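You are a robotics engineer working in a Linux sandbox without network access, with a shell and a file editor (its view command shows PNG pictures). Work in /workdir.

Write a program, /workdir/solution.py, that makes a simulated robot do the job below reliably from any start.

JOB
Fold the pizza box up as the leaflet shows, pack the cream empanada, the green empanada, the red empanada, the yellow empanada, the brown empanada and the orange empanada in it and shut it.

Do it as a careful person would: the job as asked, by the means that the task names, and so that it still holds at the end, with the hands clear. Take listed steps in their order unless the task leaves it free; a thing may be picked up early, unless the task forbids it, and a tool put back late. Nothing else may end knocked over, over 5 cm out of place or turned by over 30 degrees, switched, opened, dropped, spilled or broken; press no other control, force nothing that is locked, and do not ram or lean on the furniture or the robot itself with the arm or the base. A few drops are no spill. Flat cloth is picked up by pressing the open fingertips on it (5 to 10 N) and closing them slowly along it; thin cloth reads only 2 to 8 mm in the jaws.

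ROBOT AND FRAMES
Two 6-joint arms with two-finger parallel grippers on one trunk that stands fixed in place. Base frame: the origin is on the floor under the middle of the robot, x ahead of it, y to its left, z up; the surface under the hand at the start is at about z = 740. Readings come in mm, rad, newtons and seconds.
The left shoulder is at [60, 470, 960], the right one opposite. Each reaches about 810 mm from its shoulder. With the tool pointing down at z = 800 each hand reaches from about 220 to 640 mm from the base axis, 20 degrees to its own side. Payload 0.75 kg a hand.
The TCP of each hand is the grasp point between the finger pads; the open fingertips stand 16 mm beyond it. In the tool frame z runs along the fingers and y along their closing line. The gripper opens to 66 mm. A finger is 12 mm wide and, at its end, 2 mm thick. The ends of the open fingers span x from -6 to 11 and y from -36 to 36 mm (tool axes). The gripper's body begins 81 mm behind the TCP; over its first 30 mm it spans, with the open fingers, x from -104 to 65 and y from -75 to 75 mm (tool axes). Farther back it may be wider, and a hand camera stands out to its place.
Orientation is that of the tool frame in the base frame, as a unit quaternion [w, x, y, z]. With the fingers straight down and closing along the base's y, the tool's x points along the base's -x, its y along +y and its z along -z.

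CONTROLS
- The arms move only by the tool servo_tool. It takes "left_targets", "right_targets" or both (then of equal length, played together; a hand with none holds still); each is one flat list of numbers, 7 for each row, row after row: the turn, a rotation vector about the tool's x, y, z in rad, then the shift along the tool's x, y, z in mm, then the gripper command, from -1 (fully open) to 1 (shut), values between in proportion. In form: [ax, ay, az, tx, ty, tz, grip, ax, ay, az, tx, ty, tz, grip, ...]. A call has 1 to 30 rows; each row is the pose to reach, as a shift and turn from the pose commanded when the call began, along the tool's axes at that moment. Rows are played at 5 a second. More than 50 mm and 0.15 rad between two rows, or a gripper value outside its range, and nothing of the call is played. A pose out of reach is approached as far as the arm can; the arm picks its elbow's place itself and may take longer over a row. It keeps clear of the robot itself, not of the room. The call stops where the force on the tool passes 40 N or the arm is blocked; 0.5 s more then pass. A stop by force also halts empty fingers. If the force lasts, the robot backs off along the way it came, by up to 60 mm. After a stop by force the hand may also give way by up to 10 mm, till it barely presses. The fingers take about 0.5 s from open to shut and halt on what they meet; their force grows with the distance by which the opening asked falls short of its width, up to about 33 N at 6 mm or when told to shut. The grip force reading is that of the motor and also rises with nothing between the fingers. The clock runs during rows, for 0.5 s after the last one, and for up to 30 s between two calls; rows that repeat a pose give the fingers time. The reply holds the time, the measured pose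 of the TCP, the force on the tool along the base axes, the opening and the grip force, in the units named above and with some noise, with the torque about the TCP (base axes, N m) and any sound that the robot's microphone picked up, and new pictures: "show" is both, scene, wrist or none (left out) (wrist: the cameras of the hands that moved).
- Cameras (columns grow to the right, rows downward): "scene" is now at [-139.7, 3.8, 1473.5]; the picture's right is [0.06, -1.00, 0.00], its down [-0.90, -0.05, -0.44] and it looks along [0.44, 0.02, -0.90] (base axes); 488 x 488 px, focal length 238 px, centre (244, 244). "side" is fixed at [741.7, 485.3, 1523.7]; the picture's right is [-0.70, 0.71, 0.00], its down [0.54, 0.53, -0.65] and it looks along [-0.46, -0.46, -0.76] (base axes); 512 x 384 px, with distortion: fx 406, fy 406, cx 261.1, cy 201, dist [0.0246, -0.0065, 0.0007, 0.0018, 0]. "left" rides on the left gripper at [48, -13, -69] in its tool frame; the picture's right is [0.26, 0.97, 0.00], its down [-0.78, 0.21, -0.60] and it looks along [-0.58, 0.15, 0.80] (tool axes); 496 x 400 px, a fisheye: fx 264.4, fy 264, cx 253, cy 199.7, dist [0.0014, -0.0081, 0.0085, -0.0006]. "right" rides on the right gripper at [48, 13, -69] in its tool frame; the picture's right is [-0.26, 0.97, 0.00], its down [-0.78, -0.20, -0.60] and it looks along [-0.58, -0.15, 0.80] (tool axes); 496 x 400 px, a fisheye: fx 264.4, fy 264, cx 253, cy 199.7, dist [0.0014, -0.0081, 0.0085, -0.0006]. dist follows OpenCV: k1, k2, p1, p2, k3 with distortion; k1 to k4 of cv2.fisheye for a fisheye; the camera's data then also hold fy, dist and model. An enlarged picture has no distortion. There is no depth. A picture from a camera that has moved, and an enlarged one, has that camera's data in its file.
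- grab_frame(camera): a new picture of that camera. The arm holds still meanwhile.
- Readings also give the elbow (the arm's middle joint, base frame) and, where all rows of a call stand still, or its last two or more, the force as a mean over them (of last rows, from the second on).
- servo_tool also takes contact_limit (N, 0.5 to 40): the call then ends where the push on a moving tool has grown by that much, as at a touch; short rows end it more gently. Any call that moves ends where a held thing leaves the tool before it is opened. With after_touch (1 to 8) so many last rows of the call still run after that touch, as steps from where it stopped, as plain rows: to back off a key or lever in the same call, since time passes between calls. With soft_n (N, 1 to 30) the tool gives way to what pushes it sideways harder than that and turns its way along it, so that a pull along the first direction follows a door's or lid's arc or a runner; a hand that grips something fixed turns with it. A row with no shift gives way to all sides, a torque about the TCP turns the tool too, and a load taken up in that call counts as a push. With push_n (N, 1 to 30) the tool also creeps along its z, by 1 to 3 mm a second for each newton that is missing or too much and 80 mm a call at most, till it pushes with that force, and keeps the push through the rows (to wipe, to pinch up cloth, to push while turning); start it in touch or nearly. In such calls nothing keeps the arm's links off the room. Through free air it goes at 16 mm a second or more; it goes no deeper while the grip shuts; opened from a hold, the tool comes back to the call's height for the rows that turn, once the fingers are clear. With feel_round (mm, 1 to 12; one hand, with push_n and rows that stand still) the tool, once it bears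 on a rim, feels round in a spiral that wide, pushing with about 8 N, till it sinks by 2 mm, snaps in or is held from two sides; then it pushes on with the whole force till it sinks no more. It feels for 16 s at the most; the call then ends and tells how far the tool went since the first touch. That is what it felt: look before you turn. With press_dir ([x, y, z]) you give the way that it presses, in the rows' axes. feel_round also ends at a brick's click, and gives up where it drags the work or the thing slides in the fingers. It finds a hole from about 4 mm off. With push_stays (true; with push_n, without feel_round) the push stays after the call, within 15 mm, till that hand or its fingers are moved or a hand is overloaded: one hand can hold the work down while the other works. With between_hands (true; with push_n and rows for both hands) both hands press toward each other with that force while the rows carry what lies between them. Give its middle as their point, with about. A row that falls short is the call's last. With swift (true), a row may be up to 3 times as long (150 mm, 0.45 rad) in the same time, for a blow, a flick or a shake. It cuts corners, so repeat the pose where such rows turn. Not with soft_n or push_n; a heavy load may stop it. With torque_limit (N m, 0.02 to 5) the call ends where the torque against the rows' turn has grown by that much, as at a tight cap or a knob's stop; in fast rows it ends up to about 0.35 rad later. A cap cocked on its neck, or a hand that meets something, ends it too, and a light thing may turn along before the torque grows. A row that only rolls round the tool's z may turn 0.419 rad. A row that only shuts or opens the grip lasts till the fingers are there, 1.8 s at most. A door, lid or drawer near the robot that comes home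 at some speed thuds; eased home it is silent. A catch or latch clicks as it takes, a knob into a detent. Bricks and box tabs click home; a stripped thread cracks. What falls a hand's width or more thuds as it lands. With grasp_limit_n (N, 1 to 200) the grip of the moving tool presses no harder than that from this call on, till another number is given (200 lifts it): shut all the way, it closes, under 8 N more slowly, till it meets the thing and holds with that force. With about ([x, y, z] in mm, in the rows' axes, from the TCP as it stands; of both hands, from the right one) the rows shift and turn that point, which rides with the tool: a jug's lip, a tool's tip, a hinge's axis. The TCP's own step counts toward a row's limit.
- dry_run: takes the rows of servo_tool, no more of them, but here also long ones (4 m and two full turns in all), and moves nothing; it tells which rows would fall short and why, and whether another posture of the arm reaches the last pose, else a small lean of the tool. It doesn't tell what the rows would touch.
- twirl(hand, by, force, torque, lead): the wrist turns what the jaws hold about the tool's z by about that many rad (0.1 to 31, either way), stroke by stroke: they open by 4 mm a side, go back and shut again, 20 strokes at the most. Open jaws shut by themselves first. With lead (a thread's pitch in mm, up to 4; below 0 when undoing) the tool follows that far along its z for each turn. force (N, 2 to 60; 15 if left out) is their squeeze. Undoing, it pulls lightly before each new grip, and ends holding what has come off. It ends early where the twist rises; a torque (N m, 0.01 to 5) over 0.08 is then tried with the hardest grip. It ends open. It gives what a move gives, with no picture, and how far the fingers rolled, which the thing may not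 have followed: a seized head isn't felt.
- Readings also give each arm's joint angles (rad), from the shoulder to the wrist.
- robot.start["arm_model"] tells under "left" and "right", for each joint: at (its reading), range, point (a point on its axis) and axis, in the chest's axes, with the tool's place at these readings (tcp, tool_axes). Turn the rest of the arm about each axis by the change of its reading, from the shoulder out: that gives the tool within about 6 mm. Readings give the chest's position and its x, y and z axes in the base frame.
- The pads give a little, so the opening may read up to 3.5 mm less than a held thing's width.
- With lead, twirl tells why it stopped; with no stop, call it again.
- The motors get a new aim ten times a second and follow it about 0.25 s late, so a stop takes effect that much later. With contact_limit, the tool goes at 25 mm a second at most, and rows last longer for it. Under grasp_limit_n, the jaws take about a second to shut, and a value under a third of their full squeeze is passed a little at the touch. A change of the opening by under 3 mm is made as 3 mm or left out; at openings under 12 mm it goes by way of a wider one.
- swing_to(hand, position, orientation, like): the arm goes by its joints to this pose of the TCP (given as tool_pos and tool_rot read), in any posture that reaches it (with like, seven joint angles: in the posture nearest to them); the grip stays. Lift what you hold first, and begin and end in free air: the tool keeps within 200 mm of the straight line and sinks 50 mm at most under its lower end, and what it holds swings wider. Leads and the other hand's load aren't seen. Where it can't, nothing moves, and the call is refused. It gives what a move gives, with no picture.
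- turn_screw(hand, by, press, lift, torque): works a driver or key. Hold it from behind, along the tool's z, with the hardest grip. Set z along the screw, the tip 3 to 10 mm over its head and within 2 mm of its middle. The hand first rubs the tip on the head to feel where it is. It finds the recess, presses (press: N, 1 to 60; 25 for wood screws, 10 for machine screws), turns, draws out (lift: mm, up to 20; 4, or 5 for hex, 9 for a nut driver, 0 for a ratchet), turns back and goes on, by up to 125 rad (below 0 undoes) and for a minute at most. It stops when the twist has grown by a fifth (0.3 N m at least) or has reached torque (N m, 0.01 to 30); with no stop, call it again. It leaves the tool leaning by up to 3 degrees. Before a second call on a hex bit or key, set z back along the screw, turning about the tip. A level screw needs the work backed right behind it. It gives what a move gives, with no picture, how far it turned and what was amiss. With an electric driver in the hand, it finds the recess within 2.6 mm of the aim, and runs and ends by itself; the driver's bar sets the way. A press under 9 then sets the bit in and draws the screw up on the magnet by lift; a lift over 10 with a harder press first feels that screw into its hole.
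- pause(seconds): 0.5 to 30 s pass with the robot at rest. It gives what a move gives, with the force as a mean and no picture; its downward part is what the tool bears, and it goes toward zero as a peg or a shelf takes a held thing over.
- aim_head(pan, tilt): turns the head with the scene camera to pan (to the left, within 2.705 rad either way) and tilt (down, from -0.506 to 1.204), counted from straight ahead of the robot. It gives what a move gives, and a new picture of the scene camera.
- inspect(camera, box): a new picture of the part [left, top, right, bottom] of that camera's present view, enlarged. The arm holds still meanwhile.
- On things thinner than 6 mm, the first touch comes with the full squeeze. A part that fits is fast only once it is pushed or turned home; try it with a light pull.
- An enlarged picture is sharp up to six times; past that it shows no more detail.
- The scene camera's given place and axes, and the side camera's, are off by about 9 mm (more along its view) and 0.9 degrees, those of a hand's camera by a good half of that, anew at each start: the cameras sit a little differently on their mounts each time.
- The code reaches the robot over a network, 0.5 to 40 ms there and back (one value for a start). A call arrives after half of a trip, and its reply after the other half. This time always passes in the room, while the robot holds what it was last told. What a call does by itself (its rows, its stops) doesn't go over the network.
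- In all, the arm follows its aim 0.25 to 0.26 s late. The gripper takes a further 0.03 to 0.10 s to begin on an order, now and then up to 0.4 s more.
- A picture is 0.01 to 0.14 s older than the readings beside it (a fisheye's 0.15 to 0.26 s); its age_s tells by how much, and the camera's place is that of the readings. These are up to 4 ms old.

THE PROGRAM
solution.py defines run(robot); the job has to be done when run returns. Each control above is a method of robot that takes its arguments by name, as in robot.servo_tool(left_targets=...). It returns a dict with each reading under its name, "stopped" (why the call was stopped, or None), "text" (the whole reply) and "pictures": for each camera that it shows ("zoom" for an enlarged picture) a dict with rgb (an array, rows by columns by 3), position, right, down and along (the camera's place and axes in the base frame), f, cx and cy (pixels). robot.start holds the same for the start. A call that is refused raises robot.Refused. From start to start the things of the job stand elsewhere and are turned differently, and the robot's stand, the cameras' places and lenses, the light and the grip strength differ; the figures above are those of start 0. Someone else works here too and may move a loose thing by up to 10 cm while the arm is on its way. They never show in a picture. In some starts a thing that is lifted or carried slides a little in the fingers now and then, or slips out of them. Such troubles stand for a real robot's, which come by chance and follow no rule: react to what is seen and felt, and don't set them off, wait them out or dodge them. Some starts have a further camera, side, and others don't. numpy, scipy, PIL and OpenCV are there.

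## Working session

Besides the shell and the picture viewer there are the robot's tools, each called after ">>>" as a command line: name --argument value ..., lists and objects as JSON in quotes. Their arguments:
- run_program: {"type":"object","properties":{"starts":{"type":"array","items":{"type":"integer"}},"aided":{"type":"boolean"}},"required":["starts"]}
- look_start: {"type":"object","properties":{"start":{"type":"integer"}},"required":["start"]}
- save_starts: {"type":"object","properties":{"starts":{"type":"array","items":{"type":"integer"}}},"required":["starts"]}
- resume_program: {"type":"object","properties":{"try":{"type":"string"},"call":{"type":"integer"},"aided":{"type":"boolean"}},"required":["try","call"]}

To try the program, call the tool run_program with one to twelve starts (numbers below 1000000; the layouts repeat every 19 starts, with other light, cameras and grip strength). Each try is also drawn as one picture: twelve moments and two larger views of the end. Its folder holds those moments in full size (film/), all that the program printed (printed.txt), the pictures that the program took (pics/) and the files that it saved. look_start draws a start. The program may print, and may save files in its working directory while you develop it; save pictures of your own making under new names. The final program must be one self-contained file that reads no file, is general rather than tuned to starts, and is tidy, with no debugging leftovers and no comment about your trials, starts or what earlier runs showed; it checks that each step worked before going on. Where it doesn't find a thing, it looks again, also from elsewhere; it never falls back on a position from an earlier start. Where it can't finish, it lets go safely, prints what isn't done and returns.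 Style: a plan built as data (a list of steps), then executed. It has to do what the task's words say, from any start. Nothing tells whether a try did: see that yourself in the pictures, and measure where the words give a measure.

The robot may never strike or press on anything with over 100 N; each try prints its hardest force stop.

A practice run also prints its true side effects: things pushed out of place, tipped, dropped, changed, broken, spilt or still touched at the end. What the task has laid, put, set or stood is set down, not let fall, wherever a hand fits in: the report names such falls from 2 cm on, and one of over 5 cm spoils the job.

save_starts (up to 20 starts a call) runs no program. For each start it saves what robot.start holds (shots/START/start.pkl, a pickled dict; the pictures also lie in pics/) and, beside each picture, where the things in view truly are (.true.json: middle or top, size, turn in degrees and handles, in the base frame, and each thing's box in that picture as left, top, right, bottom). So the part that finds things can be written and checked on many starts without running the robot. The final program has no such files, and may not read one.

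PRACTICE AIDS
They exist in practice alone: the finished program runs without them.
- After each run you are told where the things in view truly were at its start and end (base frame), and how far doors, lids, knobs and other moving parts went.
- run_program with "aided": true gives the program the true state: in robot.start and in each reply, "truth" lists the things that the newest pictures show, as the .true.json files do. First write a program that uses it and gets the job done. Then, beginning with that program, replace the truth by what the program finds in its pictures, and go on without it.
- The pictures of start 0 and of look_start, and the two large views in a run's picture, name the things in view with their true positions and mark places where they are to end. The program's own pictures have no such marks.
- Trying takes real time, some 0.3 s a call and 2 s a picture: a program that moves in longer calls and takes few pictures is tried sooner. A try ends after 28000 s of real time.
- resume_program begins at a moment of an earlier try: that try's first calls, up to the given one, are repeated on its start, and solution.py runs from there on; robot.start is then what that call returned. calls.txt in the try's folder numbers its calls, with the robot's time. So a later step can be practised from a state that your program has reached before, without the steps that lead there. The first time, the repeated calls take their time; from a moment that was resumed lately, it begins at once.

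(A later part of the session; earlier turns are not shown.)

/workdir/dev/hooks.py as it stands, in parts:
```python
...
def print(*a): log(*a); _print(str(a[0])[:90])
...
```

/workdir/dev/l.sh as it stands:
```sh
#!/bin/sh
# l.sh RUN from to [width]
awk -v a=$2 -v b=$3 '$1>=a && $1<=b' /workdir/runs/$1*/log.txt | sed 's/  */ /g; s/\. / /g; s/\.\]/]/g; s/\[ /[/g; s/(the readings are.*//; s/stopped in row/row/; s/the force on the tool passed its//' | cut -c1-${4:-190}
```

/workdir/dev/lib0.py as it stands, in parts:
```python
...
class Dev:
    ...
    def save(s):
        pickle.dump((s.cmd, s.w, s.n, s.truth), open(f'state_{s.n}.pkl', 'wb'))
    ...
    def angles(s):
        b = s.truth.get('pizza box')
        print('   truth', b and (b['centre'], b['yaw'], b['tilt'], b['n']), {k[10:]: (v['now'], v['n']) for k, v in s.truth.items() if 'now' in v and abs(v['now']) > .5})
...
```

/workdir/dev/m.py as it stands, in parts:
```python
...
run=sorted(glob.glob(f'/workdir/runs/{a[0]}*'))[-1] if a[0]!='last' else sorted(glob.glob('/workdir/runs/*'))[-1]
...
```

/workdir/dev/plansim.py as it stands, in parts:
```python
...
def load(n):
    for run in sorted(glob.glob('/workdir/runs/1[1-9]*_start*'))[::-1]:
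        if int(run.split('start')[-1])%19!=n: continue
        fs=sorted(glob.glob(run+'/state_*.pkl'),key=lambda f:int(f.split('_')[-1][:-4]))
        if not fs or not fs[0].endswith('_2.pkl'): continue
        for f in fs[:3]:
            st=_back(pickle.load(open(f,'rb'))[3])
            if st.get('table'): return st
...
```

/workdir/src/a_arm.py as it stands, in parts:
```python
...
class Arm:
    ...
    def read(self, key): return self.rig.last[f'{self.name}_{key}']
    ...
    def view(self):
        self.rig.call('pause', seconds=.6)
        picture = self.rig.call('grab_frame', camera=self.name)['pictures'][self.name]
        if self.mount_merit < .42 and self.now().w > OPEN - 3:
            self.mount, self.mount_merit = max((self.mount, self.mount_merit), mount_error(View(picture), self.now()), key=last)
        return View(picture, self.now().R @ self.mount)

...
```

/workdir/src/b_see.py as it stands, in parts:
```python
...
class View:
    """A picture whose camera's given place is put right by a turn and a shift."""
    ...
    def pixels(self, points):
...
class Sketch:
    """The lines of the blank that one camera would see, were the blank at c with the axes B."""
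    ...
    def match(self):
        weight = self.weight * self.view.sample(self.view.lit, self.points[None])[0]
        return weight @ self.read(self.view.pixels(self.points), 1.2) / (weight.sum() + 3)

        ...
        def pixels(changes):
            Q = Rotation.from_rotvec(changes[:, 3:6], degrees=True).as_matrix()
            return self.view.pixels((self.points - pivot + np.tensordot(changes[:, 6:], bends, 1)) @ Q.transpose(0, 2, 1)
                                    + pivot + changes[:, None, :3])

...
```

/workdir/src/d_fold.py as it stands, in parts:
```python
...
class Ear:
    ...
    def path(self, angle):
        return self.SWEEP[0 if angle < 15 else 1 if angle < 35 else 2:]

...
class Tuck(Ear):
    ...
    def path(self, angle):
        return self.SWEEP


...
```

```bash
cd /workdir && ls dev | tr '\n' ' '; for d in runs/138_*; do echo -n "${d#*start}: "; grep "look left" $d/log.txt | sed -E 's/ +/ /g; s/\[ /[/g; s/ look left//' | awk '{printf "%s %s%s %s %s | ", $1,$2,$3,$4,$5}' | cut -c1-200; echo; done; python3 - <<'E'
import pickle,glob,numpy as np
np.set_printoptions(precision=1,suppress=True)
for d in sorted(glob.glob('/workdir/runs/138_*')):
    f=max(glob.glob(d+'/state_*.pkl'),key=lambda f:int(f.split('_')[-1][:-4]))
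    s=pickle.load(open(f,'rb')); print(d[-2:],*[(a['mount'],round(a['mount_merit'],2)) for a in s[1:3]])
E
cat dev/off2.py
```

```text
cal.py core.py e1.py e10.py e11.py e12.py e13.py e2.py e3.py e4.py e5.py e6.py e7.py e8.py e9.py ed.py fit.py fitlib.py fits.py fits2.py hooks.py j.sh k.sh kin.py l.sh lib0.py m.py maps.py mk.sh names.py off.py off2.py p1.py p2.py p3.py p4.py p5.py p6.py p7.py plansim.py prim.py s.py s1.py see.py t.py t1.py t10.py t11.py t12.py t13.py t14.py t15.py t2.py t3.py t4.py t5.py t6.py t7.py t8.py t9.py top.py u1.py u2.py u3.py w1.py x0.py x1.py 38: 686 0.58[7.9 10.4 2.5] | 720 0.54[7.6 9.5 4.6] | 859 0.65[7.1 12.8 3.5] | 1031 0.53[2.2 7.6 3.8] | 1070 0.51[2.2 7.2 2.9] | 

39: 563 0.56[8.4 -1.7 1.3] | 609 0.56[5.6 2.1 0.1] | 746 0.64[7.6 0.1 2.2] | 954 0.48[5.7 3.1 -1.5] | 978 0.51[7.7 6.8 -1.9] | 1002 0.53[6.8 3.6 -0.2] | 1026 0.49[5. 7.2 2.1] | 1051 0.61[7.1 4.5 1.8] | 10

40: 525 0.56[-2.9 3.7 6.4] | 559 0.58[-2.8 4.3 8.6] | 697 0.65[3.5 4.4 1.8] | 1009 0.53[0. -1.7 4. | 1034 0.58[0.6 -3.1 3.4] | 1059 0.55[0.3 -3.5 3.8] | 1084 0.61[0.5 0.6 2.6] | 

41: 570 0.59[5.3 3.4 4.2] | 608 0.55[4.8 6. 6.5] | 752 0.65[8.7 5.6 1.3] | 927 0.50[1.2 -1.8 4.8] | 953 0.49[1.4 -3.8 1.1] | 978 0.54[0.7 -3.3 1.9] | 1003 0.58[2.2 -2.6 1.2] | 1028 0.71[-2.7 -3. -0.8] | 1

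42: 490 0.57[16.5 2.2 -15.6] | 520 0.56[17. 1. -16.8] | 550 0.56[16.3 2. -16.7] | 609 0.58[15.4 -1.3 -15.9] | 

44: 590 0.58[-7.9 -5.9 -3.4] | 624 0.54[-11. -8. 0.1] | 760 0.64[-7.6 -3.2 -4.4] | 956 0.56[-3.5 -9.7 -4.6] | 1028 0.61[-4.1 -9.9 -4.2] | 1075 0.56[-3.3 -10.5 -3.3] | 1099 0.65[-3.1 -8. -1.8] | 1144 0.54[

45: 513 0.56[-3.9 12.1 20.4] | 549 0.57[-4.9 9.8 22.3] | 585 0.57[-4.4 11.3 22.1] | 621 0.57[-4.7 10.7 21.8] | 

46: 
48: 580 0.50[5.7 3.1 -9.2] | 614 0.53[3.1 4.5 -7.8] | 752 0.62[4.1 3.5 -5.2] | 935 0.63[10.2 5. -7.5] | 982 0.56[10.3 5.8 -6.8] | 1031 0.42[7.7 4. -7.1] | 1055 0.60[8.9 3.5 -5.6] | 1079 0.55[9.2 7.1 -6.4]

51: 536 0.54[-2.3 -1.3 -9.1] | 586 0.57[-0.8 -0.2 -6.1] | 737 0.63[-10.1 -0.5 -4.6] | 959 0.51[6.3 -1.7 -3.1] | 1007 0.52[4.1 -1.7 -3.2] | 1055 0.51[4.3 -1.5 -2.9] | 1104 0.44[6.9 -6.8 -5. | 1152 0.51[4.1

52: 587 0.56[5.4 10. -1.2] | 622 0.55[5.4 8.4 -0.9] | 658 0.57[6. 8.9 -1. | 693 0.56[6.2 8.9 -0.9] | 

54: 
38 (array([ 1.5,  3.8, -7.2]), np.float32(0.44)) (array([ 1.5, -1.8,  0.5]), np.float32(0.5))
39 (array([ 2.5, -3. , -3.2]), np.float32(0.45)) (array([ 1. , -1.2, -3.5]), np.float32(0.57))
40 (array([-5.2,  1. ,  8. ]), np.float32(0.49)) (array([ 7. , -8.2, -2.5]), np.float32(0.56))
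41 (array([-2.8,  3.5, -1.2]), np.float32(0.47)) (array([ 0.2,  0.8, -7.2]), np.float32(0.47))
42 (array([-4.8,  8.8, 13. ]), np.float32(0.03)) (array([ 6. , -1. , -5.2]), np.float32(0.58))
44 (array([-2.5, -0.2,  9.5]), np.float32(0.52)) (array([-2.5, -1.2,  4.2]), np.float32(0.55))
45 (array([  7.8, -10.8, -22.2]), np.float32(0.08)) (array([10. ,  0.5, -3. ]), np.float32(0.52))
46 (array([0., 0., 0.]), -1) (array([-2.2,  0.5,  9.2]), np.float32(0.53))
48 (array([ 8.5, -1.8, -2. ]), np.float32(0.53)) (array([-1. ,  5.2,  5. ]), np.float32(0.42))
51 (array([ 3.8, -2.2,  1.5]), np.float32(0.48)) (array([ 2. , -1.5,  2.8]), np.float32(0.57))
52 (array([ 8. , -2.8, -6. ]), np.float32(0.12)) (array([ 4.5,  6. , -9. ]), np.float32(0.5))
54 (array([0., 0., 0.]), -1) (array([ 7. ,  1.8, -3.2]), np.float32(0.46))
import glob,pickle,types
exec(''.join(open(f).read() for f in sorted(glob.glob('/workdir/src/[a-y]_*.py'))))
np.set_printoptions(precision=1, suppress=True, linewidth=220)
def log(*a): print(*a)
robot=types.SimpleNamespace(start=pickle.load(open('/workdir/shots/0/start.pkl','rb')))
rig=Rig(robot); box=object.__new__(Box); box.rig=rig; box.angles=dict.fromkeys(PANELS,0); box.doubts={}
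```

```bash
cd /workdir && python3 - <<'E'
from PIL import Image
import glob,subprocess
ims=[]
for r,n in (('138_start45','513'),('138_start42','490'),('138_start52','587')):
    subprocess.run(['python3','dev/m.py',r,'1','400',n],capture_output=True); ims.append(Image.open('tmp/m.png').copy().crop((0,0,400,323)))
for r in ('138_start45','138_start42','138_start52'):
    f=glob.glob(f'runs/{r}/pics/000_left.png'); 
    if f: ims.append(Image.open(f[0]).resize((400,323)))
M=Image.new('RGB',(1200,323*((len(ims)+2)//3)))
for i,im in enumerate(ims): M.paste(im,(i%3*400,i//3*323))
M.save('tmp/m.png')
E
```

```text
(no output)
```

View /workdir/tmp/m.png

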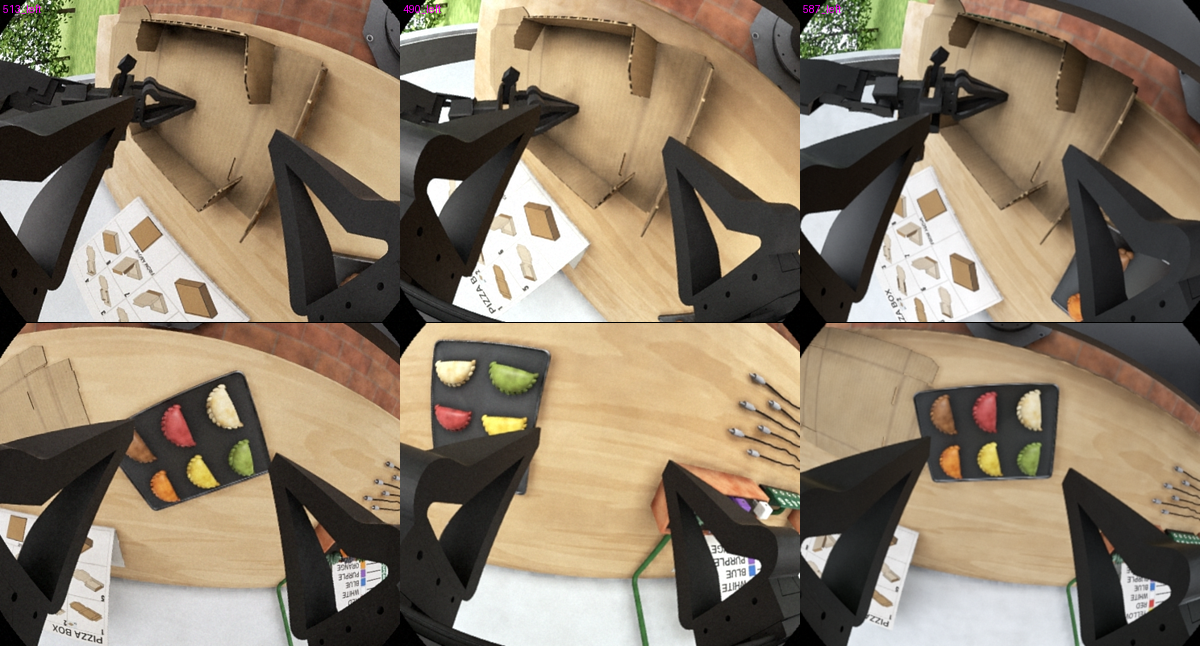

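```bash
cd /workdir && cat dev/fitlib.py dev/fits2.py | head -70; grep -h BAD runs/138_*/log.txt | sed -E 's/ +/ /g' | cut -c1-100 | head -50
```

```text
import sys; exec(open('/workdir/dev/lib0.py').read())
np.set_printoptions(precision=3,suppress=True,linewidth=170)
def fk(m,chest,q):
    R=np.eye(3); t=np.zeros(3); ax=[]; pt=[]
    for j in (0,1,3,4,5,6):
        a=R@np.array(m['axis'][j]); a/=np.linalg.norm(a); p=R@np.array(m['point'][j])+t
        ax.append(a); pt.append(p); Q=rv(a*(q[j]-m['at'][j])); R=Q@R; t=Q@(t-p)+p
    tcp=R@np.array(m['tcp'])+t
    J=np.array([np.r_[np.cross(a,tcp-p)/1000,a] for a,p in zip(ax,pt)]).T
    return tcp+chest,R@np.array(m['tool_axes']).T,J
H=lambda p,R: np.block([[R,np.array(p)[:,None]],[np.zeros((1,3)),np.ones((1,1))]])
def load(run,h):
    log,am,chest=pickle.load(open(f'/workdir/runs/{run}/log.pkl','rb'))
    L=[l for l in log if l['h']==h]; D=[]; T=None; qp=None
    for l in L:
        C=H(*l['cmd'])
        if l['stopped']:
            T=H(l['p'],l['R'])@np.linalg.inv(C); qp=l['q']; continue
        if T is not None: C=T@C
        p,R,J=fk(am[h],np.array(chest),l['q'])
        dq=np.linalg.solve(J,np.r_[(C[:3,3]-l['p'])/1000,logr(C[:3,:3]@l['R'].T)])
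        q=l['q'][[0,1,3,4,5,6]]
        D.append(dict(dq=dq,tau=J.T@np.r_[l['F'],l['M']],q=q,mv=q-(qp if qp is not None else l['q'])[[0,1,3,4,5,6]],tag=l['tag'],after=T is not None,F=l['F'],e=l['p']-C[:3,3],J=J)); qp=l['q']
    return D
exec(open('/workdir/dev/off.py').read())
ims=[]
for s in sys.argv[1:]:
    r_,n=s.split(':'); run=sorted(glob.glob(f'/workdir/runs/{r_}*'))[-1]
    cam,p,a,r,T=pickle.load(open(f'{run}/fit_{n}.pkl','rb')); v=View(cam); v.p=p
    ims.append(overlay(v,r,1,s+' %.2f '%r['match'].mean()+' '.join('%.0f'%r['angles'][k] for k in a[5])))
montage(ims,3)
194 measure fs 93/93 ffe -2/-38 BAD fbe 6/-38 BAD
1119 measure back 90/90 lid 62/49 BAD flap 50/?
1169 measure back 89/89 lid 88/? flap 90/105 BAD
202 measure fs 95/96 ffe -4/-44 BAD fbe -0/-44 BAD
345 measure ns 90/92 nfe -2/-34 BAD nbe -18/-34 BAD
1099 measure back 90/91 lid 68/49 BAD flap 48/52
1117 measure back 91/89 lid 76/? flap 109/99 BAD
1125 measure back 91/88 lid 93/94 flap 74/85 BAD
1138 measure back 91/88 lid 92/94 flap 75/85 BAD
1108 measure back 88/87 lid 82/? flap 95/106 BAD
1111 measure back 90/87 lid 92/94 flap 67/86 BAD
506 measure front 17/0 BAD inner 60/67 ffe 67/68 nfe 74/76
195 measure fs 95/94 ffe 1/-39 BAD fbe 3/-39 BAD
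1184 measure back 90/90 lid 70/48 BAD flap 51/54
1223 measure back 90/86 lid 76/65 BAD flap 54/54
1258 measure back 90/72 BAD lid 45/58 BAD flap 34/54 BAD
1284 measure back 57/? lid 44/? flap 63/54 BAD
1300 measure back 85/68 BAD lid 44/59 BAD flap 26/54 BAD
1303 measure back 85/69 BAD lid 44/59 BAD flap 49/54
189 measure fs 89/90 ffe -19/-28 BAD fbe 6/-28 BAD
229 measure fs 92/92 ffe 3/-35 BAD fbe 6/-35 BAD
377 measure ns 64/68 nfe 13/10 nbe 22/0 BAD
1119 measure back 91/91 lid 66/46 BAD flap 43/?
1146 measure back 88/87 lid 88/? flap 96/106 BAD
1162 measure back 89/88 lid 93/94 flap 73/85 BAD
318 measure ns 90/90 nfe -4/-29 BAD nbe -18/-29 BAD
1192 measure back 90/91 lid 68/46 BAD flap 45/51
1228 measure back 88/87 lid 68/57 BAD flap 47/51
1267 measure back 88/88 lid 94/94 flap 98/85 BAD
201 measure fs 91/92 ffe 6/-33 BAD fbe 5/-33 BAD
599 measure front 16/0 BAD inner 60/75 ffe 67/68 nfe 74/75
251 measure fs 92/93 ffe 4/-35 BAD fbe -18/-35 BAD
```

```bash
cd /workdir && sh dev/l.sh 138_start44 1176 1232 130 | sed -E "s/ t0//; s/ top=[0-9]+'?//; s/ fw=.*//" | grep -v "look"; sh dev/l.sh 138_start51 1192 1199 130| sed -E "s/ t0//; s/ top=[0-9]+'?//; s/ fw=.*//"; for r in 39 40 41 48 51; do awk '/STEP shut/{f=1} f&&/track/{printf "%s ",$3}' runs/138_start$r/log.txt; echo; done
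```

```text
1176 > back_up l [-10 3 29] w0 g19 F[-1 4 2] [311 -128 13] back=26' flap=54'
1178 > bring_over r [-0 -437 29] w0 g18 F[0 -2 1] [311 -129 13] back=25 flap=54
1181 > bring_over r [3 -156 107] w46 g0 F[-3 -3 2] [311 -129 13] back=90 lid=48 flap=54'
1183 > bring_over r [2 -176 69] w58 g0 F[1 -0 4] [311 -129 13] back=90 lid=48' flap=54
1184 track 0.58 [311 -128] 13 err [-0.5 0.8] -0.0
1184 measure back 90/90 lid 70/48 BAD flap 51/54
1186 > hold_at r [2 -172 61] w59 g1 F[-2 -4 11] [311 -129 13] back=91 lid=48' flap=54
1187 track 0.36 WEAK [311 -128] 13 err [-0.5 0.8] -0.0
1187 TROUBLE the box is not where it was
1189 > withdraw r [4 -217 125] w66 g0 F[-1 1 -3] [311 -129 13] back=58 lid=48 flap=54'
1191 > withdraw l [-10 73 72] w14 g0 F[2 -3 -2] [312 -133 13] back=60 lid=49 flap=54'
1191 STEP shut the lid 1 sim 1718 real 2802 [312 -133 13] fs=89 ns=89
1198 track 0.65 [312 -135] 13 err [0.5 -2.3] 0.3
1198 measure back 53/55 lid 40/43 flap 59/54
1202 track 0.62 [312 -136] 13 err [0.5 -2.7] 0.1
1204 measure back 56/? lid 36/? flap 65/?
1208 track 0.65 [312 -135] 13 err [0.3 -2.2] -0.2
1211 ! left hand out of reach, approached as far as the arm can: row 3 (row 3: the arm can't take that pose from this posture; sho
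1212 > back_up l [-36 51 106] w17 g0 F[-1 -0 1] q0.1 [312 -133 13] back=49 lid=43 flap=54
1214 > bring_over r [4 -448 27] w0 g19 F[1 -8 14] [312 -133 13] back=50 lid=43' flap=54'
1217 > bring_over r [1 -148 116] w46 g2 F[-2 -6 12] [311 -104 13] back=72 lid=58 flap=54'
1219 > bring_over r [-6 -164 68] w58 g0 F[2 -0 4] [311 -104 13] back=86 lid=65 flap=54
1220 track 0.52 [313 -106] 13 err [1.9 -1.9] -0.4
1220 measure back 89/86 lid 64/65 flap 54/54
1222 > hold_at r [-13 -191 63] w58 g1 F[1 1 6] [311 -104 13] back=86 lid=65' flap=54
1223 track 0.53 [313 -105] 12 err [2.1 -1.3] -1.0
1223 measure back 90/86 lid 76/65 BAD flap 54/54
1225 > hold_at r [-13 -191 61] w58 g2 F[0 2 6] [311 -104 13] back=86 lid=65' flap=54
1226 track 0.43 WEAK [313 -105] 12 err [2.1 -1.3] -1.0
1226 TROUBLE the box is not where it was
1228 > withdraw r [-15 -227 124] w66 g0 F[-1 0 -2] [307 -102 13] back=52 lid=49 flap=54'
1230 > withdraw l [-47 84 154] w31 g0 F[1 -3 -2] q0.2 [307 -102 13] back=52 lid=49 flap=54
1230 STEP shut the lid 2 sim 1771 real 2905 [307 -102 13] fs=89 ns=89
1192 track 0.68 [330 -186] 9 err [-7.7 -2 ] 1.5
1192 measure back 90/91 lid 68/46 BAD flap 45/51
1194 > hold_at r [3 -169 59] w58 g2 F[-1 0 4] [338 -184 8] back=90 lid=46' flap=51
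1195 track 0.41 WEAK [330 -186] 9 err [-7.7 -2 ] 1.5
1195 TROUBLE the box is not where it was
1197 > withdraw r [6 -209 128] w66 g0 F[-0 -0 -3] [338 -184 8] back=60 lid=48 flap=51'
1199 > withdraw l [-10 72 71] w14 g0 F[1 -4 -3] [339 -190 8] back=62 lid=49 flap=51'
1199 STEP shut the lid 1 sim 1705 real 2797 [339 -190 8] fs=90 ns=89
0.70 0.68 0.71 0.71 0.66 0.71 0.70 0.71 0.68 0.67 0.62 0.65 0.65 0.67 0.69 0.70 0.68 0.67 
0.68 0.66 0.66 0.50 0.62 0.64 0.66 0.65 0.68 0.70 
0.66 0.66 0.64 0.64 0.64 0.63 0.66 0.69 
0.72 0.66 0.73 0.55 0.72 0.70 0.70 0.64 0.67 0.68 0.65 0.66 
0.69 0.68 0.68 0.41 0.70 0.66 0.68 0.74 0.53 0.71 0.71 0.69 0.66 0.70 0.74 
```

```bash
cd /workdir && cat > dev/rec.py <<'E'
"""offline access to recorded fits and measures"""
exec(open('/workdir/dev/off2.py').read())
import json,os,sys
from PIL import Image,ImageDraw
def records(run):
    f=open(run+'/recs.pkl','rb')
    while True:
        try: yield pickle.load(f)
        except Exception: return
@functools.lru_cache(None)
def files(run):
    allp=sorted(glob.glob(f'{run}/pics/*.png'),key=lambda f:int(os.path.basename(f).split('_')[0]))
    return dict(zip(open(run+'/pics.txt').read().split()[::-1],allp[::-1]))
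def camera(run,name):
    f=files(run)[name]; cam=json.load(open(f[:-4]+'.json')); cam['rgb']=np.array(Image.open(f).convert('RGB')); cam['file']=name; return cam
def view_of(run,rec):
    v=View(camera(run,rec[0])); v.p,v.R=rec[1],rec[2]; return v
def sketch_of(run,rec,without=()): return Sketch(view_of(run,rec),*rec[3:6],without)
def overlay(k,text='',S=480):
    im=Image.fromarray(k.view.rgb); z=S/im.width; im=im.resize((S,int(im.height*z))); d=ImageDraw.Draw(im)
    at=k.view.pixels(k.points); r=k.read(at,1.2)
    for (u,v),q in zip(at*z,r): d.ellipse((u-1.3,v-1.3,u+1.3,v+1.3),fill=(0,255,0) if q>.4 else (255,0,0))
    d.text((3,3),text,fill=(255,0,255)); return im
def montage(ims,cols=3):
    w,h=max(i.width for i in ims),max(i.height for i in ims); M=Image.new('RGB',(cols*w,h*((len(ims)+cols-1)//cols)))
    for i,im in enumerate(ims): M.paste(im,(i%cols*w,i//cols*h))
    M.save('/workdir/tmp/m.png')
def R_(name): return sorted(glob.glob('/workdir/runs/%s*'%name))[-1]
E
cat > dev/ov.py <<'E'
exec(open('/workdir/dev/rec.py').read())
ims=[]
for a in sys.argv[1:]:
    r,n=a.split(':'); run=R_(r)
    rec=[x for x in records(run) if x[0]=='fit' and x[1]==int(n)][-1]
    unknown=[name for name,(lo,hi) in rec[5].items() if hi-lo>24]
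    k=sketch_of(run,rec[2],unknown); ims.append(overlay(k,'%s %.2f'%(a,k.match()),420)); print(a,k.c,rec[3][0],rec[6] and rec[6]['centre'],{n:round(v) for n,v in k.angles.items() if abs(v-rec[4][n])>3})
montage(ims,min(3,len(ims)))
E
python3 dev/ov.py 138_start44:1187 138_start51:1195 138_start54:486 138_start54:483 138_start48:20 2>&1 | tail; grep WEAK runs/138_start{48,54,42}/log.txt | cut -c1-110
```

```text
138_start44:1187 [ 314.4 -133.2  742.9] [ 310.5 -128.2  743. ] [311.0, -129.0, 741.0] {'back': 93}
138_start51:1195 [ 328.7 -178.5  743.1] [ 330.3 -186.   743. ] [338.0, -184.0, 741.0] {'front': 86, 'back': 83}
138_start54:486 [ 496.7 -532.8  743.5] [ 496.7 -532.7  743. ] [505.0, -530.0, 742.0] {}
138_start54:483 [ 489.7 -521.3  729. ] [ 488.4 -521.7  732.5] [505.0, -530.0, 742.0] {}
Traceback (most recent call last):
  File "/workdir/dev/ov.py", line 5, in <module>
    rec=[x for x in records(run) if x[0]=='fit' and x[1]==int(n)][-1]
        ~~~~~~~~~~~~~~~~~~~~~~~~~~~~~~~~~~~~~~~~~~~~~~~~~~~~~~~~~^^^^
IndexError: list index out of range
runs/138_start48/log.txt:29    track 0.45 WEAK [ 388. -444.] -23 err [ 13. -78.] 2.2
runs/138_start48/log.txt:32    track 0.45 WEAK [ 388. -444.] -23 err [ 13. -78.] 2.2
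runs/138_start48/log.txt:375    track 0.48 WEAK [ 430. -323.] 9 err [3. 9.] 0.5
runs/138_start54/log.txt:491    look right 0.29 WEAK [35.4  7.6  1.7] [ 4.2 -1.9 -0.5]
runs/138_start54/log.txt:503    look right 0.27 WEAK [34.2  6.2  2.8] [ 4.  -2.1 -0.1]
runs/138_start54/log.txt:515    look right 0.27 WEAK [34.9  5.9  3.4] [ 4.1 -2.1 -0.3]
runs/138_start54/log.txt:527    look right 0.28 WEAK [34.7  5.5  3.7] [ 4.2 -2.2 -0.2]
runs/138_start42/log.txt:560    track 0.39 WEAK [ 386. -242.] 15 err [-4.3 49.3] -0.4
runs/138_start42/log.txt:562    look right 0.40 WEAK [ 3.1  2.9 -1.6] [-4.2 -1.9  1.9]
```

```bash
cd /workdir && python3 dev/ov.py 138_start44:1187 138_start51:1195 138_start48:375 138_start54:491 138_start54:483 138_start48:29 >/dev/null 2>&1; sh dev/l.sh 138_start54 330 495 170 | grep -v measure | cut -c1-150
```

```text
332 track 0.58 [480 -525] 3 err [-7.6 -2.1] -0.4
334 look right 0.52 [6.2 7.1 1.6] [3.7 1.8 0.4]
334 near corner c -0.8:1.12 w59 g1 F0,20 |4 w-9 g12 F17,34 |10 w-8 g12 F14,26 |19 w-7 g13 F18,34 |30 w-6 g10 F15,33 => 24 [488 -523 3 t0] fs=93 ns=11 
334 STEP raise the near side sim 488 real 755 [488 -523 3 t0] fs=93 ns=11 ffe=-24 nfe=18 fbe=-35
334 arranged [480.4 -525.1 2.6] strain 0.0 crowd 0.0
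337 track 0.61 [480 -525] 3 err [-7.7 -2.2] -0.5
339 look right 0.58 [2.2 4.2 -1.1] [2.7 3.5 -0.3]
342 look right 0.40 [3.1 3.5 0.8] [1.7 3.2 -1.4]
363 track 0.58 [497 -530] 6 err [-8.4 -2.7] -1.1
365 look right 0.60 [1.7 4.2 0.1] [2.8 4 -0.2]
365 near side c -2.9:0.76 w61 g5 F1,30 |4 w-9 g10 F10,19 |10 w-9 g12 F15,31 |19 w-9 g13 F13,30 |30 w-7 g10 F15,29 |44 w-5 g8 F14,31 => 24 [505 -527 7 
368 look right 0.44 [3.3 4.4 0.4] [1.8 3.1 -1.3]
375 ! row 2 (right hand):  limit at 40 N 
379 track 0.61 [489 -524] 10 err [-7.4 -2.3] -1.3
381 look right 0.61 [2.1 3.9 -0.8] [2.7 3.9 -0.3]
381 near side 12,23 16,28 17,32 => 25 [496 -522 11 t0] fs=92 ns=25 ffe=-9 nfe=18 fbe=-35'
384 look right 0.47 [3.3 4 0.4] [1.6 3.3 -1.3]
390 ! row 4 (right hand):  limit at 40 N 
394 track 0.59 [502 -527] 10 err [-7.7 -2.8] -0.8
396 look right 0.62 [2.5 3.8 0.3] [2.9 4 -0.3]
396 near side 11,23 14,29 15,29 => 23 [510 -524 11 t0] fs=92 ns=23 ffe=-9 nfe=18 fbe=-35'
399 look right 0.48 [3.3 4.6 0.2] [1.6 3.1 -1.3]
407 ! row 4 (right hand):  limit at 49 N 
411 track 0.57 [529 -525] 12 err [-7.6 -3 ] -1.2
413 look right 0.61 [2.5 3.7 0.7] [2.9 4 -0.4]
413 near side 9,22 13,27 11,28 13,35 => 30 [537 -522 13 t0] fs=92 ns=30 ffe=-9 nfe=18 fbe=-35'
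416 look right 0.47 [3.3 4.4 0.2] [1.9 3.3 -1.3]
423 ! row 4 (right hand):  limit at 40 N 
427 track 0.53 [491 -520] 18 err [-7.8 -2.4] -0.6
429 look right 0.61 [2.7 5.2 -1 ] [2.5 3.9 -0.3]
429 near side 13,25 12,26 13,23 14,30 => 58 [499 -518 19 t0] fs=92 ns=59 ffe=-9 nfe=9 fbe=-35'
432 look right 0.49 [3.6 4.2 0.3] [1.9 3.6 -1.3]
445 track 0.48 [491 -527] 18 err [-8 -3.1] -1.1
447 look right 0.64 [6.4 6.2 -1.6] [2.4 4.4 -0.7]
447 near side flatten to 154 d31 w14/15 g0 F 8,19 10,25 10,25 13,24 10,21 => 70 [499 -524 19 t0] fs=92 ns=71 ffe=-9 nfe=8 fbe=-35'
447 TROUBLE the near side does not stay up
447 STEP raise the near side 1 sim 666 real 1033 [499 -524 19 t0] fs=92 ns=71 ffe=-9 nfe=8 fbe=-35
450 track 0.67 [492 -528] 18 err [-7.1 -3.8] -1.1
453 track 0.55 [492 -527] 18 err [-7.4 -3.3] -1.0
455 look right 0.68 [8.4 9.3 0.2] [3.8 2.6 -0.1]
461 track 0.66 [487 -531] 0 err [-7.1 -3.4] -0.7
461 arranged [486.9 -531.4 0.3] strain 0.0 crowd 0.0
464 track 0.61 [486 -531] 0 err [-7.8 -2.6] -0.6
466 look right 0.64 [4.6 4.4 -1 ] [2.7 4 -0.5]
469 look right 0.51 [5.4 3.4 -0.3] [2.1 3.6 -1.4]
481 track 0.61 [497 -533] 2 err [-8.3 -2.7] -0.9
483 look right 0.61 [7.5 5.2 -2.4] [2.4 4.4 -0.7]
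483 near side flatten to 162 d39 w15/14 g7 F 11,25 12,28 11,26 9,23 16,27 => 83 [505 -530 3 t0] fs=92 ns=84 ffe=-10 fbe=-35' nbe=-4
483 STEP turn the near front ear in sim 720 real 1111 [505 -530 3 t0] fs=92 ns=84 ffe=-10 fbe=-35 nbe=-4
483 arranged [496.7 -532.7 2.1] strain 0.0 crowd 0.0
486 track 0.60 [497 -533] 2 err [-8.3 -2.8] -0.9
488 look right 0.56 [35.4 7.6 1.7] [4.2 -1.9 -0.5]
491 look right 0.29 WEAK [35.4 7.6 1.7] [4.2 -1.9 -0.5]
491 TROUBLE the box is not where it was
492 STEP turn the near front ear in 1 sim 737 real 1129 [505 -530 3 t0] fs=92 ns=84 ffe=-10 fbe=-35 nbe=-4
495 track 0.70 [497 -533] 2 err [-7.6 -3.4] -0.9
495 arranged [497.4 -533.4 2.1] strain 0.0 crowd 0.0
```

View /workdir/tmp/m.png

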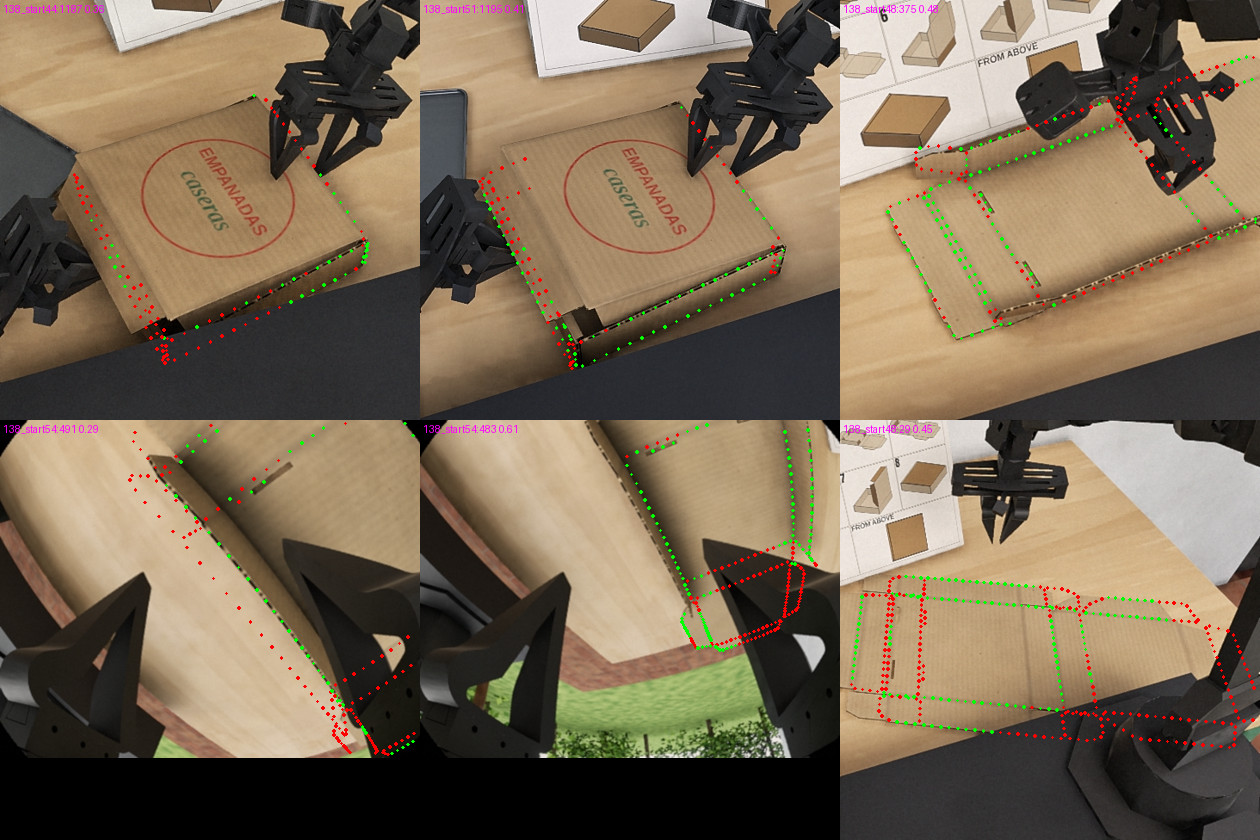

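```bash
cd /workdir && sh dev/l.sh 138_start38 1010 1100 200 | grep -v -E "measure|track" | cut -c1-170; python3 dev/ov.py 138_start54:488 >/dev/null; cp tmp/m.png tmp/a.png; python3 dev/m.py 138_start38 4 420 1040-1086 >/dev/null; python3 - <<'E'
from PIL import Image
a=Image.open('/workdir/tmp/a.png'); m=Image.open('/workdir/tmp/m.png'); print(m.size)
E
grep -E "^10[3-8]" runs/138_start38/pics.txt | tr '\n' ' '
```

```text
1012 STEP pack the cream empanada sim 1462 real 2339 [335 -56 8 t0] fs=89 ns=89 fw=95 nw=94 flap=58 front=89 top=86 inner=93 back=20 ffe=90 nfe=90 fbe=90 nbe=93
1015 find cream 24 0.79 [316 323 750] 190 true-[0 9 4] yaw 188 tilt 0
1021 near cream left 0.43 [314 313 750] 190 true-[2 19 4] yaw 188 tilt 0 lean 30 [51 -44 0]
1027 grasp [317.6 312.3 750 ] w34.2 g2.6
1031 look left 0.53 [2.2 7.6 3.8] [-2 1.9 0.9]
1033 set [51.6 -46.7 9.9] w34.2 g3.4 [-4.1 5.6 3.6]
1038 find cream 24 0.39 [392.5 -113.2 750 ] 270 true-[-1.5 9.2 3 ] yaw 272 tilt 0
1039 STEP pack the green empanada sim 1496 real 2391 [335 -56 8 t0] fs=89 ns=89 fw=95 nw=94 flap=58 front=89 top=86 inner=93 back=20 ffe=90 nfe=90 fbe=90 nbe=93
1040 find green 24 0.77 [414 331 750] 180 true-[1 8 4] yaw 178 tilt 0
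1046 near green left 0.00 [402 353 750] 185 true-[-66 -46 4] yaw 178 tilt 0 lean 20 [-51 -44 0]
1046 TROUBLE the green empanada is not where it was
1047 STEP pack the green empanada 1 sim 1506 real 2403 [335 -56 8 t0] fs=89 ns=89 fw=95 nw=94 flap=58 front=89 top=86 inner=93 back=20 ffe=90 nfe=90 fbe=90 nbe=93
1052 find green 24 0.01 [390 307 750] 195 true-[-54 0 4] yaw 178 tilt 0
1053 find green 130 0.77 [336 299 750] 180 true-[0 8 4] yaw 178 tilt 0
1059 near green left 0.53 [338 295 750] 180 true-[-2 12 4] yaw 178 tilt 0 lean 20 [-51 -44 0]
1066 grasp [337.1 294.7 750.4] w34.2 g3.8
1070 look left 0.51 [2.2 7.2 2.9] [-1.6 2.8 0.9]
1072 set [-50.6 -43.2 9.2] w34.6 g4.1 [-2.8 6.4 5.8]
1077 find green 24 0.63 [293.8 -118.1 750 ] 275 true-[-0.8 5.1 3 ] yaw 271 tilt 0
1078 STEP pack the red empanada sim 1545 real 2467 [335 -56 8 t0] fs=89 ns=89 fw=95 nw=94 flap=58 front=89 top=86 inner=93 back=20 ffe=90 nfe=90 fbe=90 nbe=93
1079 find red 24 0.78 [318 247 750] 180 true-[3 9 -2] yaw 182 tilt 7
1085 near red left 0.27 [324 243 750] 180 true-[-3 13 -2] yaw 182 tilt 7 lean 30 [0 -44 0]
1085 TROUBLE the red empanada is not where it was
1086 STEP pack the red empanada 1 sim 1556 real 2480 [335 -56 8 t0] fs=89 ns=89 fw=95 nw=94 flap=58 front=89 top=86 inner=93 back=20 ffe=90 nfe=90 fbe=90 nbe=93
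1091 find red 24 0.78 [318 247 750] 180 true-[3 9 -2] yaw 182 tilt 7
1097 near red left 0.27 [324 243 750] 180 true-[-3 13 -2] yaw 182 tilt 7 lean 30 [0 -44 0]
1097 TROUBLE the red empanada is not where it was
1098 STEP pack the red empanada 2 sim 1571 real 2501 [335 -56 8 t0] fs=89 ns=89 fw=95 nw=94 flap=58 front=89 top=86 inner=93 back=20 ffe=90 nfe=90 fbe=90 nbe=93
(1680, 1680)
105_right 1031_left 1038_zoom 1039_zoom 1040_zoom 1041_zoom 1046_left 1051_zoom 1052_zoom 1053_zoom 1054_zoom 1059_left 1070_left 1077_zoom 1078_zoom 1079_zoom 1080_zoom 1085_left 
```

```bash
cd /workdir && grep -E "arranged" runs/138_start38/log.txt | tail -13 | cut -c1-60 | tr '\n' ';'; python3 dev/m.py 138_start38 3 420 1015 1021 1038 1040 1052 1079
```

```text
600 arranged [ 376.6 -243.1    7.6] strain 0.0 crowd 0.0;666 arranged [ 390.3 -253.4   10.2] strain 0.1 crowd 0.0;698 arranged [ 389.  -254.5   10.4] strain 2.4 crowd 0.0;798 arranged [ 388.5 -246.     9.7] strain 0.0 crowd 0.0;817 arranged [ 392.  -245.6    9.7] strain 0.0 crowd 0.0;849 arranged [ 307.  -145.8    8.1] strain 0.0 crowd 0.0;880 arranged [ 308.4 -150.7    8.3] strain 0.0 crowd 0.0;895 arranged [ 323.4 -144.9    5.5] strain 0.0 crowd 0.0;929 arranged [ 415.6 -325.7    5.5] strain 0.0 crowd 0.0;945 arranged [ 397.9 -319.9    7.8] strain 0.0 crowd 0.0;966 arranged [ 397.5 -319.1    7.3] strain 0.0 crowd 0.0;981 arranged [ 396.3 -321.6    7.5] strain 0.0 crowd 0.0;1008 arranged [335.7 -63.1   8.4] strain 0.0 crowd 0.0;/workdir/runs/138_start38 6
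```

View /workdir/tmp/m.png

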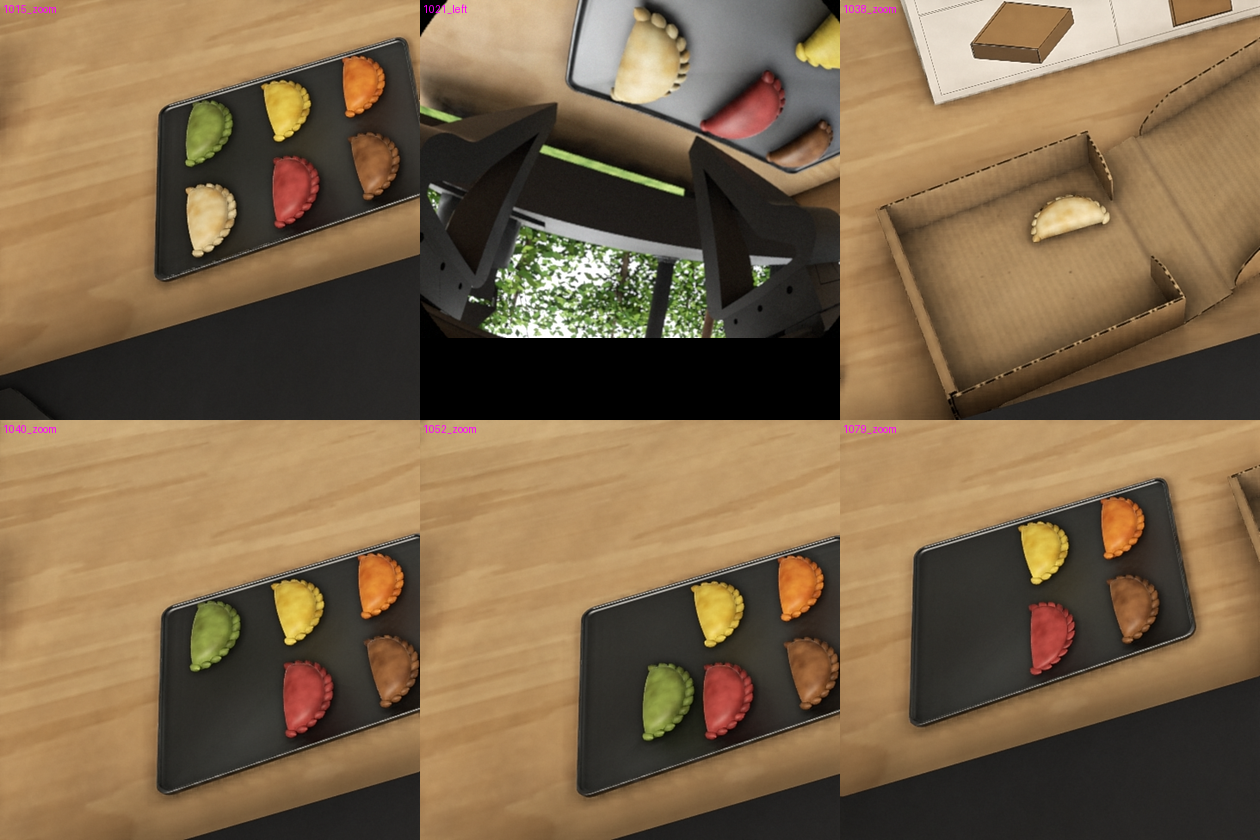

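View /workdir/tmp/a.png

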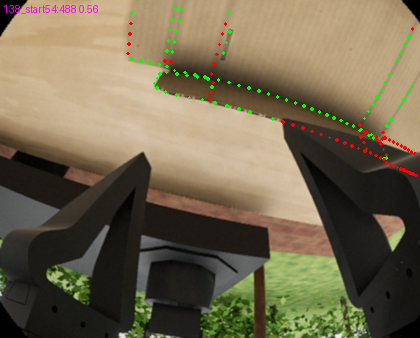

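```bash
cd /workdir && grep -m2 "out of reach" runs/138_start38/log.txt | cut -c1-200; grep -h "out of reach" runs/138_start{40,41,51}/log.txt | cut -c60-200 | sort | uniq -c; grep -m1 -A0 "out of reach" runs/138_start38/calls.txt | cut -c1-600; sh dev/l.sh 138_start38 158 410 200 | grep -E "arranged|=>" | sed -E 's/ c -.*=>/ =>/' | cut -c1-100;  sh dev/l.sh 138_start46 560 646 200 | grep -E "track|arr" | awk '{printf "%s%s %s|",$4,$5,$6}'
```

```text
199    ! right hand out of reach, approached as far as the arm can: row 1 (row 1: the arm would meet the robot's body; short by 6.0 mm and 0.017 rad)
200    ! right hand out of reach, approached as far as the arm can: row 5 (row 5: the arm would meet the robot's body; short by 3.0 mm and 0.052 rad)
      1 arm can: row 1 (row 1: joint 2 at its end (1 is at the shoulder); short by 6.0 mm and 0.0 rad)
      1 arm can: row 2 (row 2: joint 6 at its end (1 is at the shoulder); short by 1.0 mm and 0.087 rad)
      1 arm can: row 2 (row 2: the arm would meet the robot's body; short by 2.0 mm and 0.052 rad)
      1 arm can: row 3 (row 3: joint 6 at its end (1 is at the shoulder); short by 2.0 mm and 0.07 rad)
      1 arm can: row 3 (row 3: joint 6 at its end (1 is at the shoulder); short by 3.0 mm and 0.07 rad)
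      1 arm can: row 3 (row 3: joint 6 at its end (1 is at the shoulder); short by 42.0 mm and 0.017 rad)
      1 arm can: row 4 (row 4: the arm would meet the robot's body; short by 4.0 mm and 0.087 rad)
      1 arm can: row 7 (row 7: the arm would meet the robot's body; short by 4.0 mm and 0.122 rad)
160 far side flatten to 155 d32 w19/15 g10 F 6,18 8,19 7,28 4,23 8,24 => 83 [358 -112 -16 t0] fs=86 
173 arranged [389 -133.3 -15.2] strain 0.0 crowd 0.0
206 near front ear => 12 [400 -132 -25 t0] fs=86' ffe=-10' nfe=9 fbe=-5'
232 near front ear => 8 [399 -127 -25 t0] fs=86' ffe=-8 nfe=6 fbe=-5'
258 near front ear => 8 [401 -125 -25 t0] fs=86' ffe=-8 nfe=6 fbe=-5'
287 near front ear c 0.6:1.18 w61 g3 F4,27 |4 w-16 g0 F5,19 => 8 [400 -116 -25 t0] fs=86' ffe=-8 nfe
315 near front ear => 8 [398 -111 -25 t0] fs=86' ffe=-8 nfe=6 fbe=-5'
344 near front ear c 0.6:1.10 w61 g2 F4,30 |4 w-19 g0 F2,22 => 8 [399 -108 -25 t0] fs=86' ffe=-8 nfe
383 arranged [400.7 -127 0.4] strain 0.0 crowd 0.0
410 near front ear => 24 [400 -119 1 t0] fs=86' ffe=-9 nfe=22 fbe=-5'
410 arranged [400.4 -125.5 0.9] strain 0.0 crowd 0.0
[434-421] 4|[434-421] 4|[437-420] 15|[437-420] 15|[315-305] 18|[316-305] 18|[315-304] 17|[315-304] 17|[315-304] 17|[315-304] 17|[315-304] 17|[315-304] 17|[314-303] 17|[315-303] 17|[313-301] 16|
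```

```bash
cd /workdir && grep -E "^(58[0-9]|59[0-9]|60[0-9]|91[0-9])_" runs/138_start46/pics.txt | tr '\n' ' '; ls runs/138_start46/film | tr '\n' ' '; python3 - <<'E'
from PIL import Image
im=Image.open('/workdir/runs/138_start46/film.png'); print(im.size); w,h=im.size; im.crop((0,h-620,w,h)).save('/workdir/tmp/a.png')
E
```

```text
586_zoom 588_zoom 590_right 598_zoom 600_zoom 602_right 910_zoom 913_zoom 00_0s.png 01_23s.png 02_74s.png 03_111s.png 04_184s.png 05_292s.png 06_456s.png 07_599s.png 08_743s.png 09_873s.png 10_1076s.png 11_1290s.png (1280, 1000)
```

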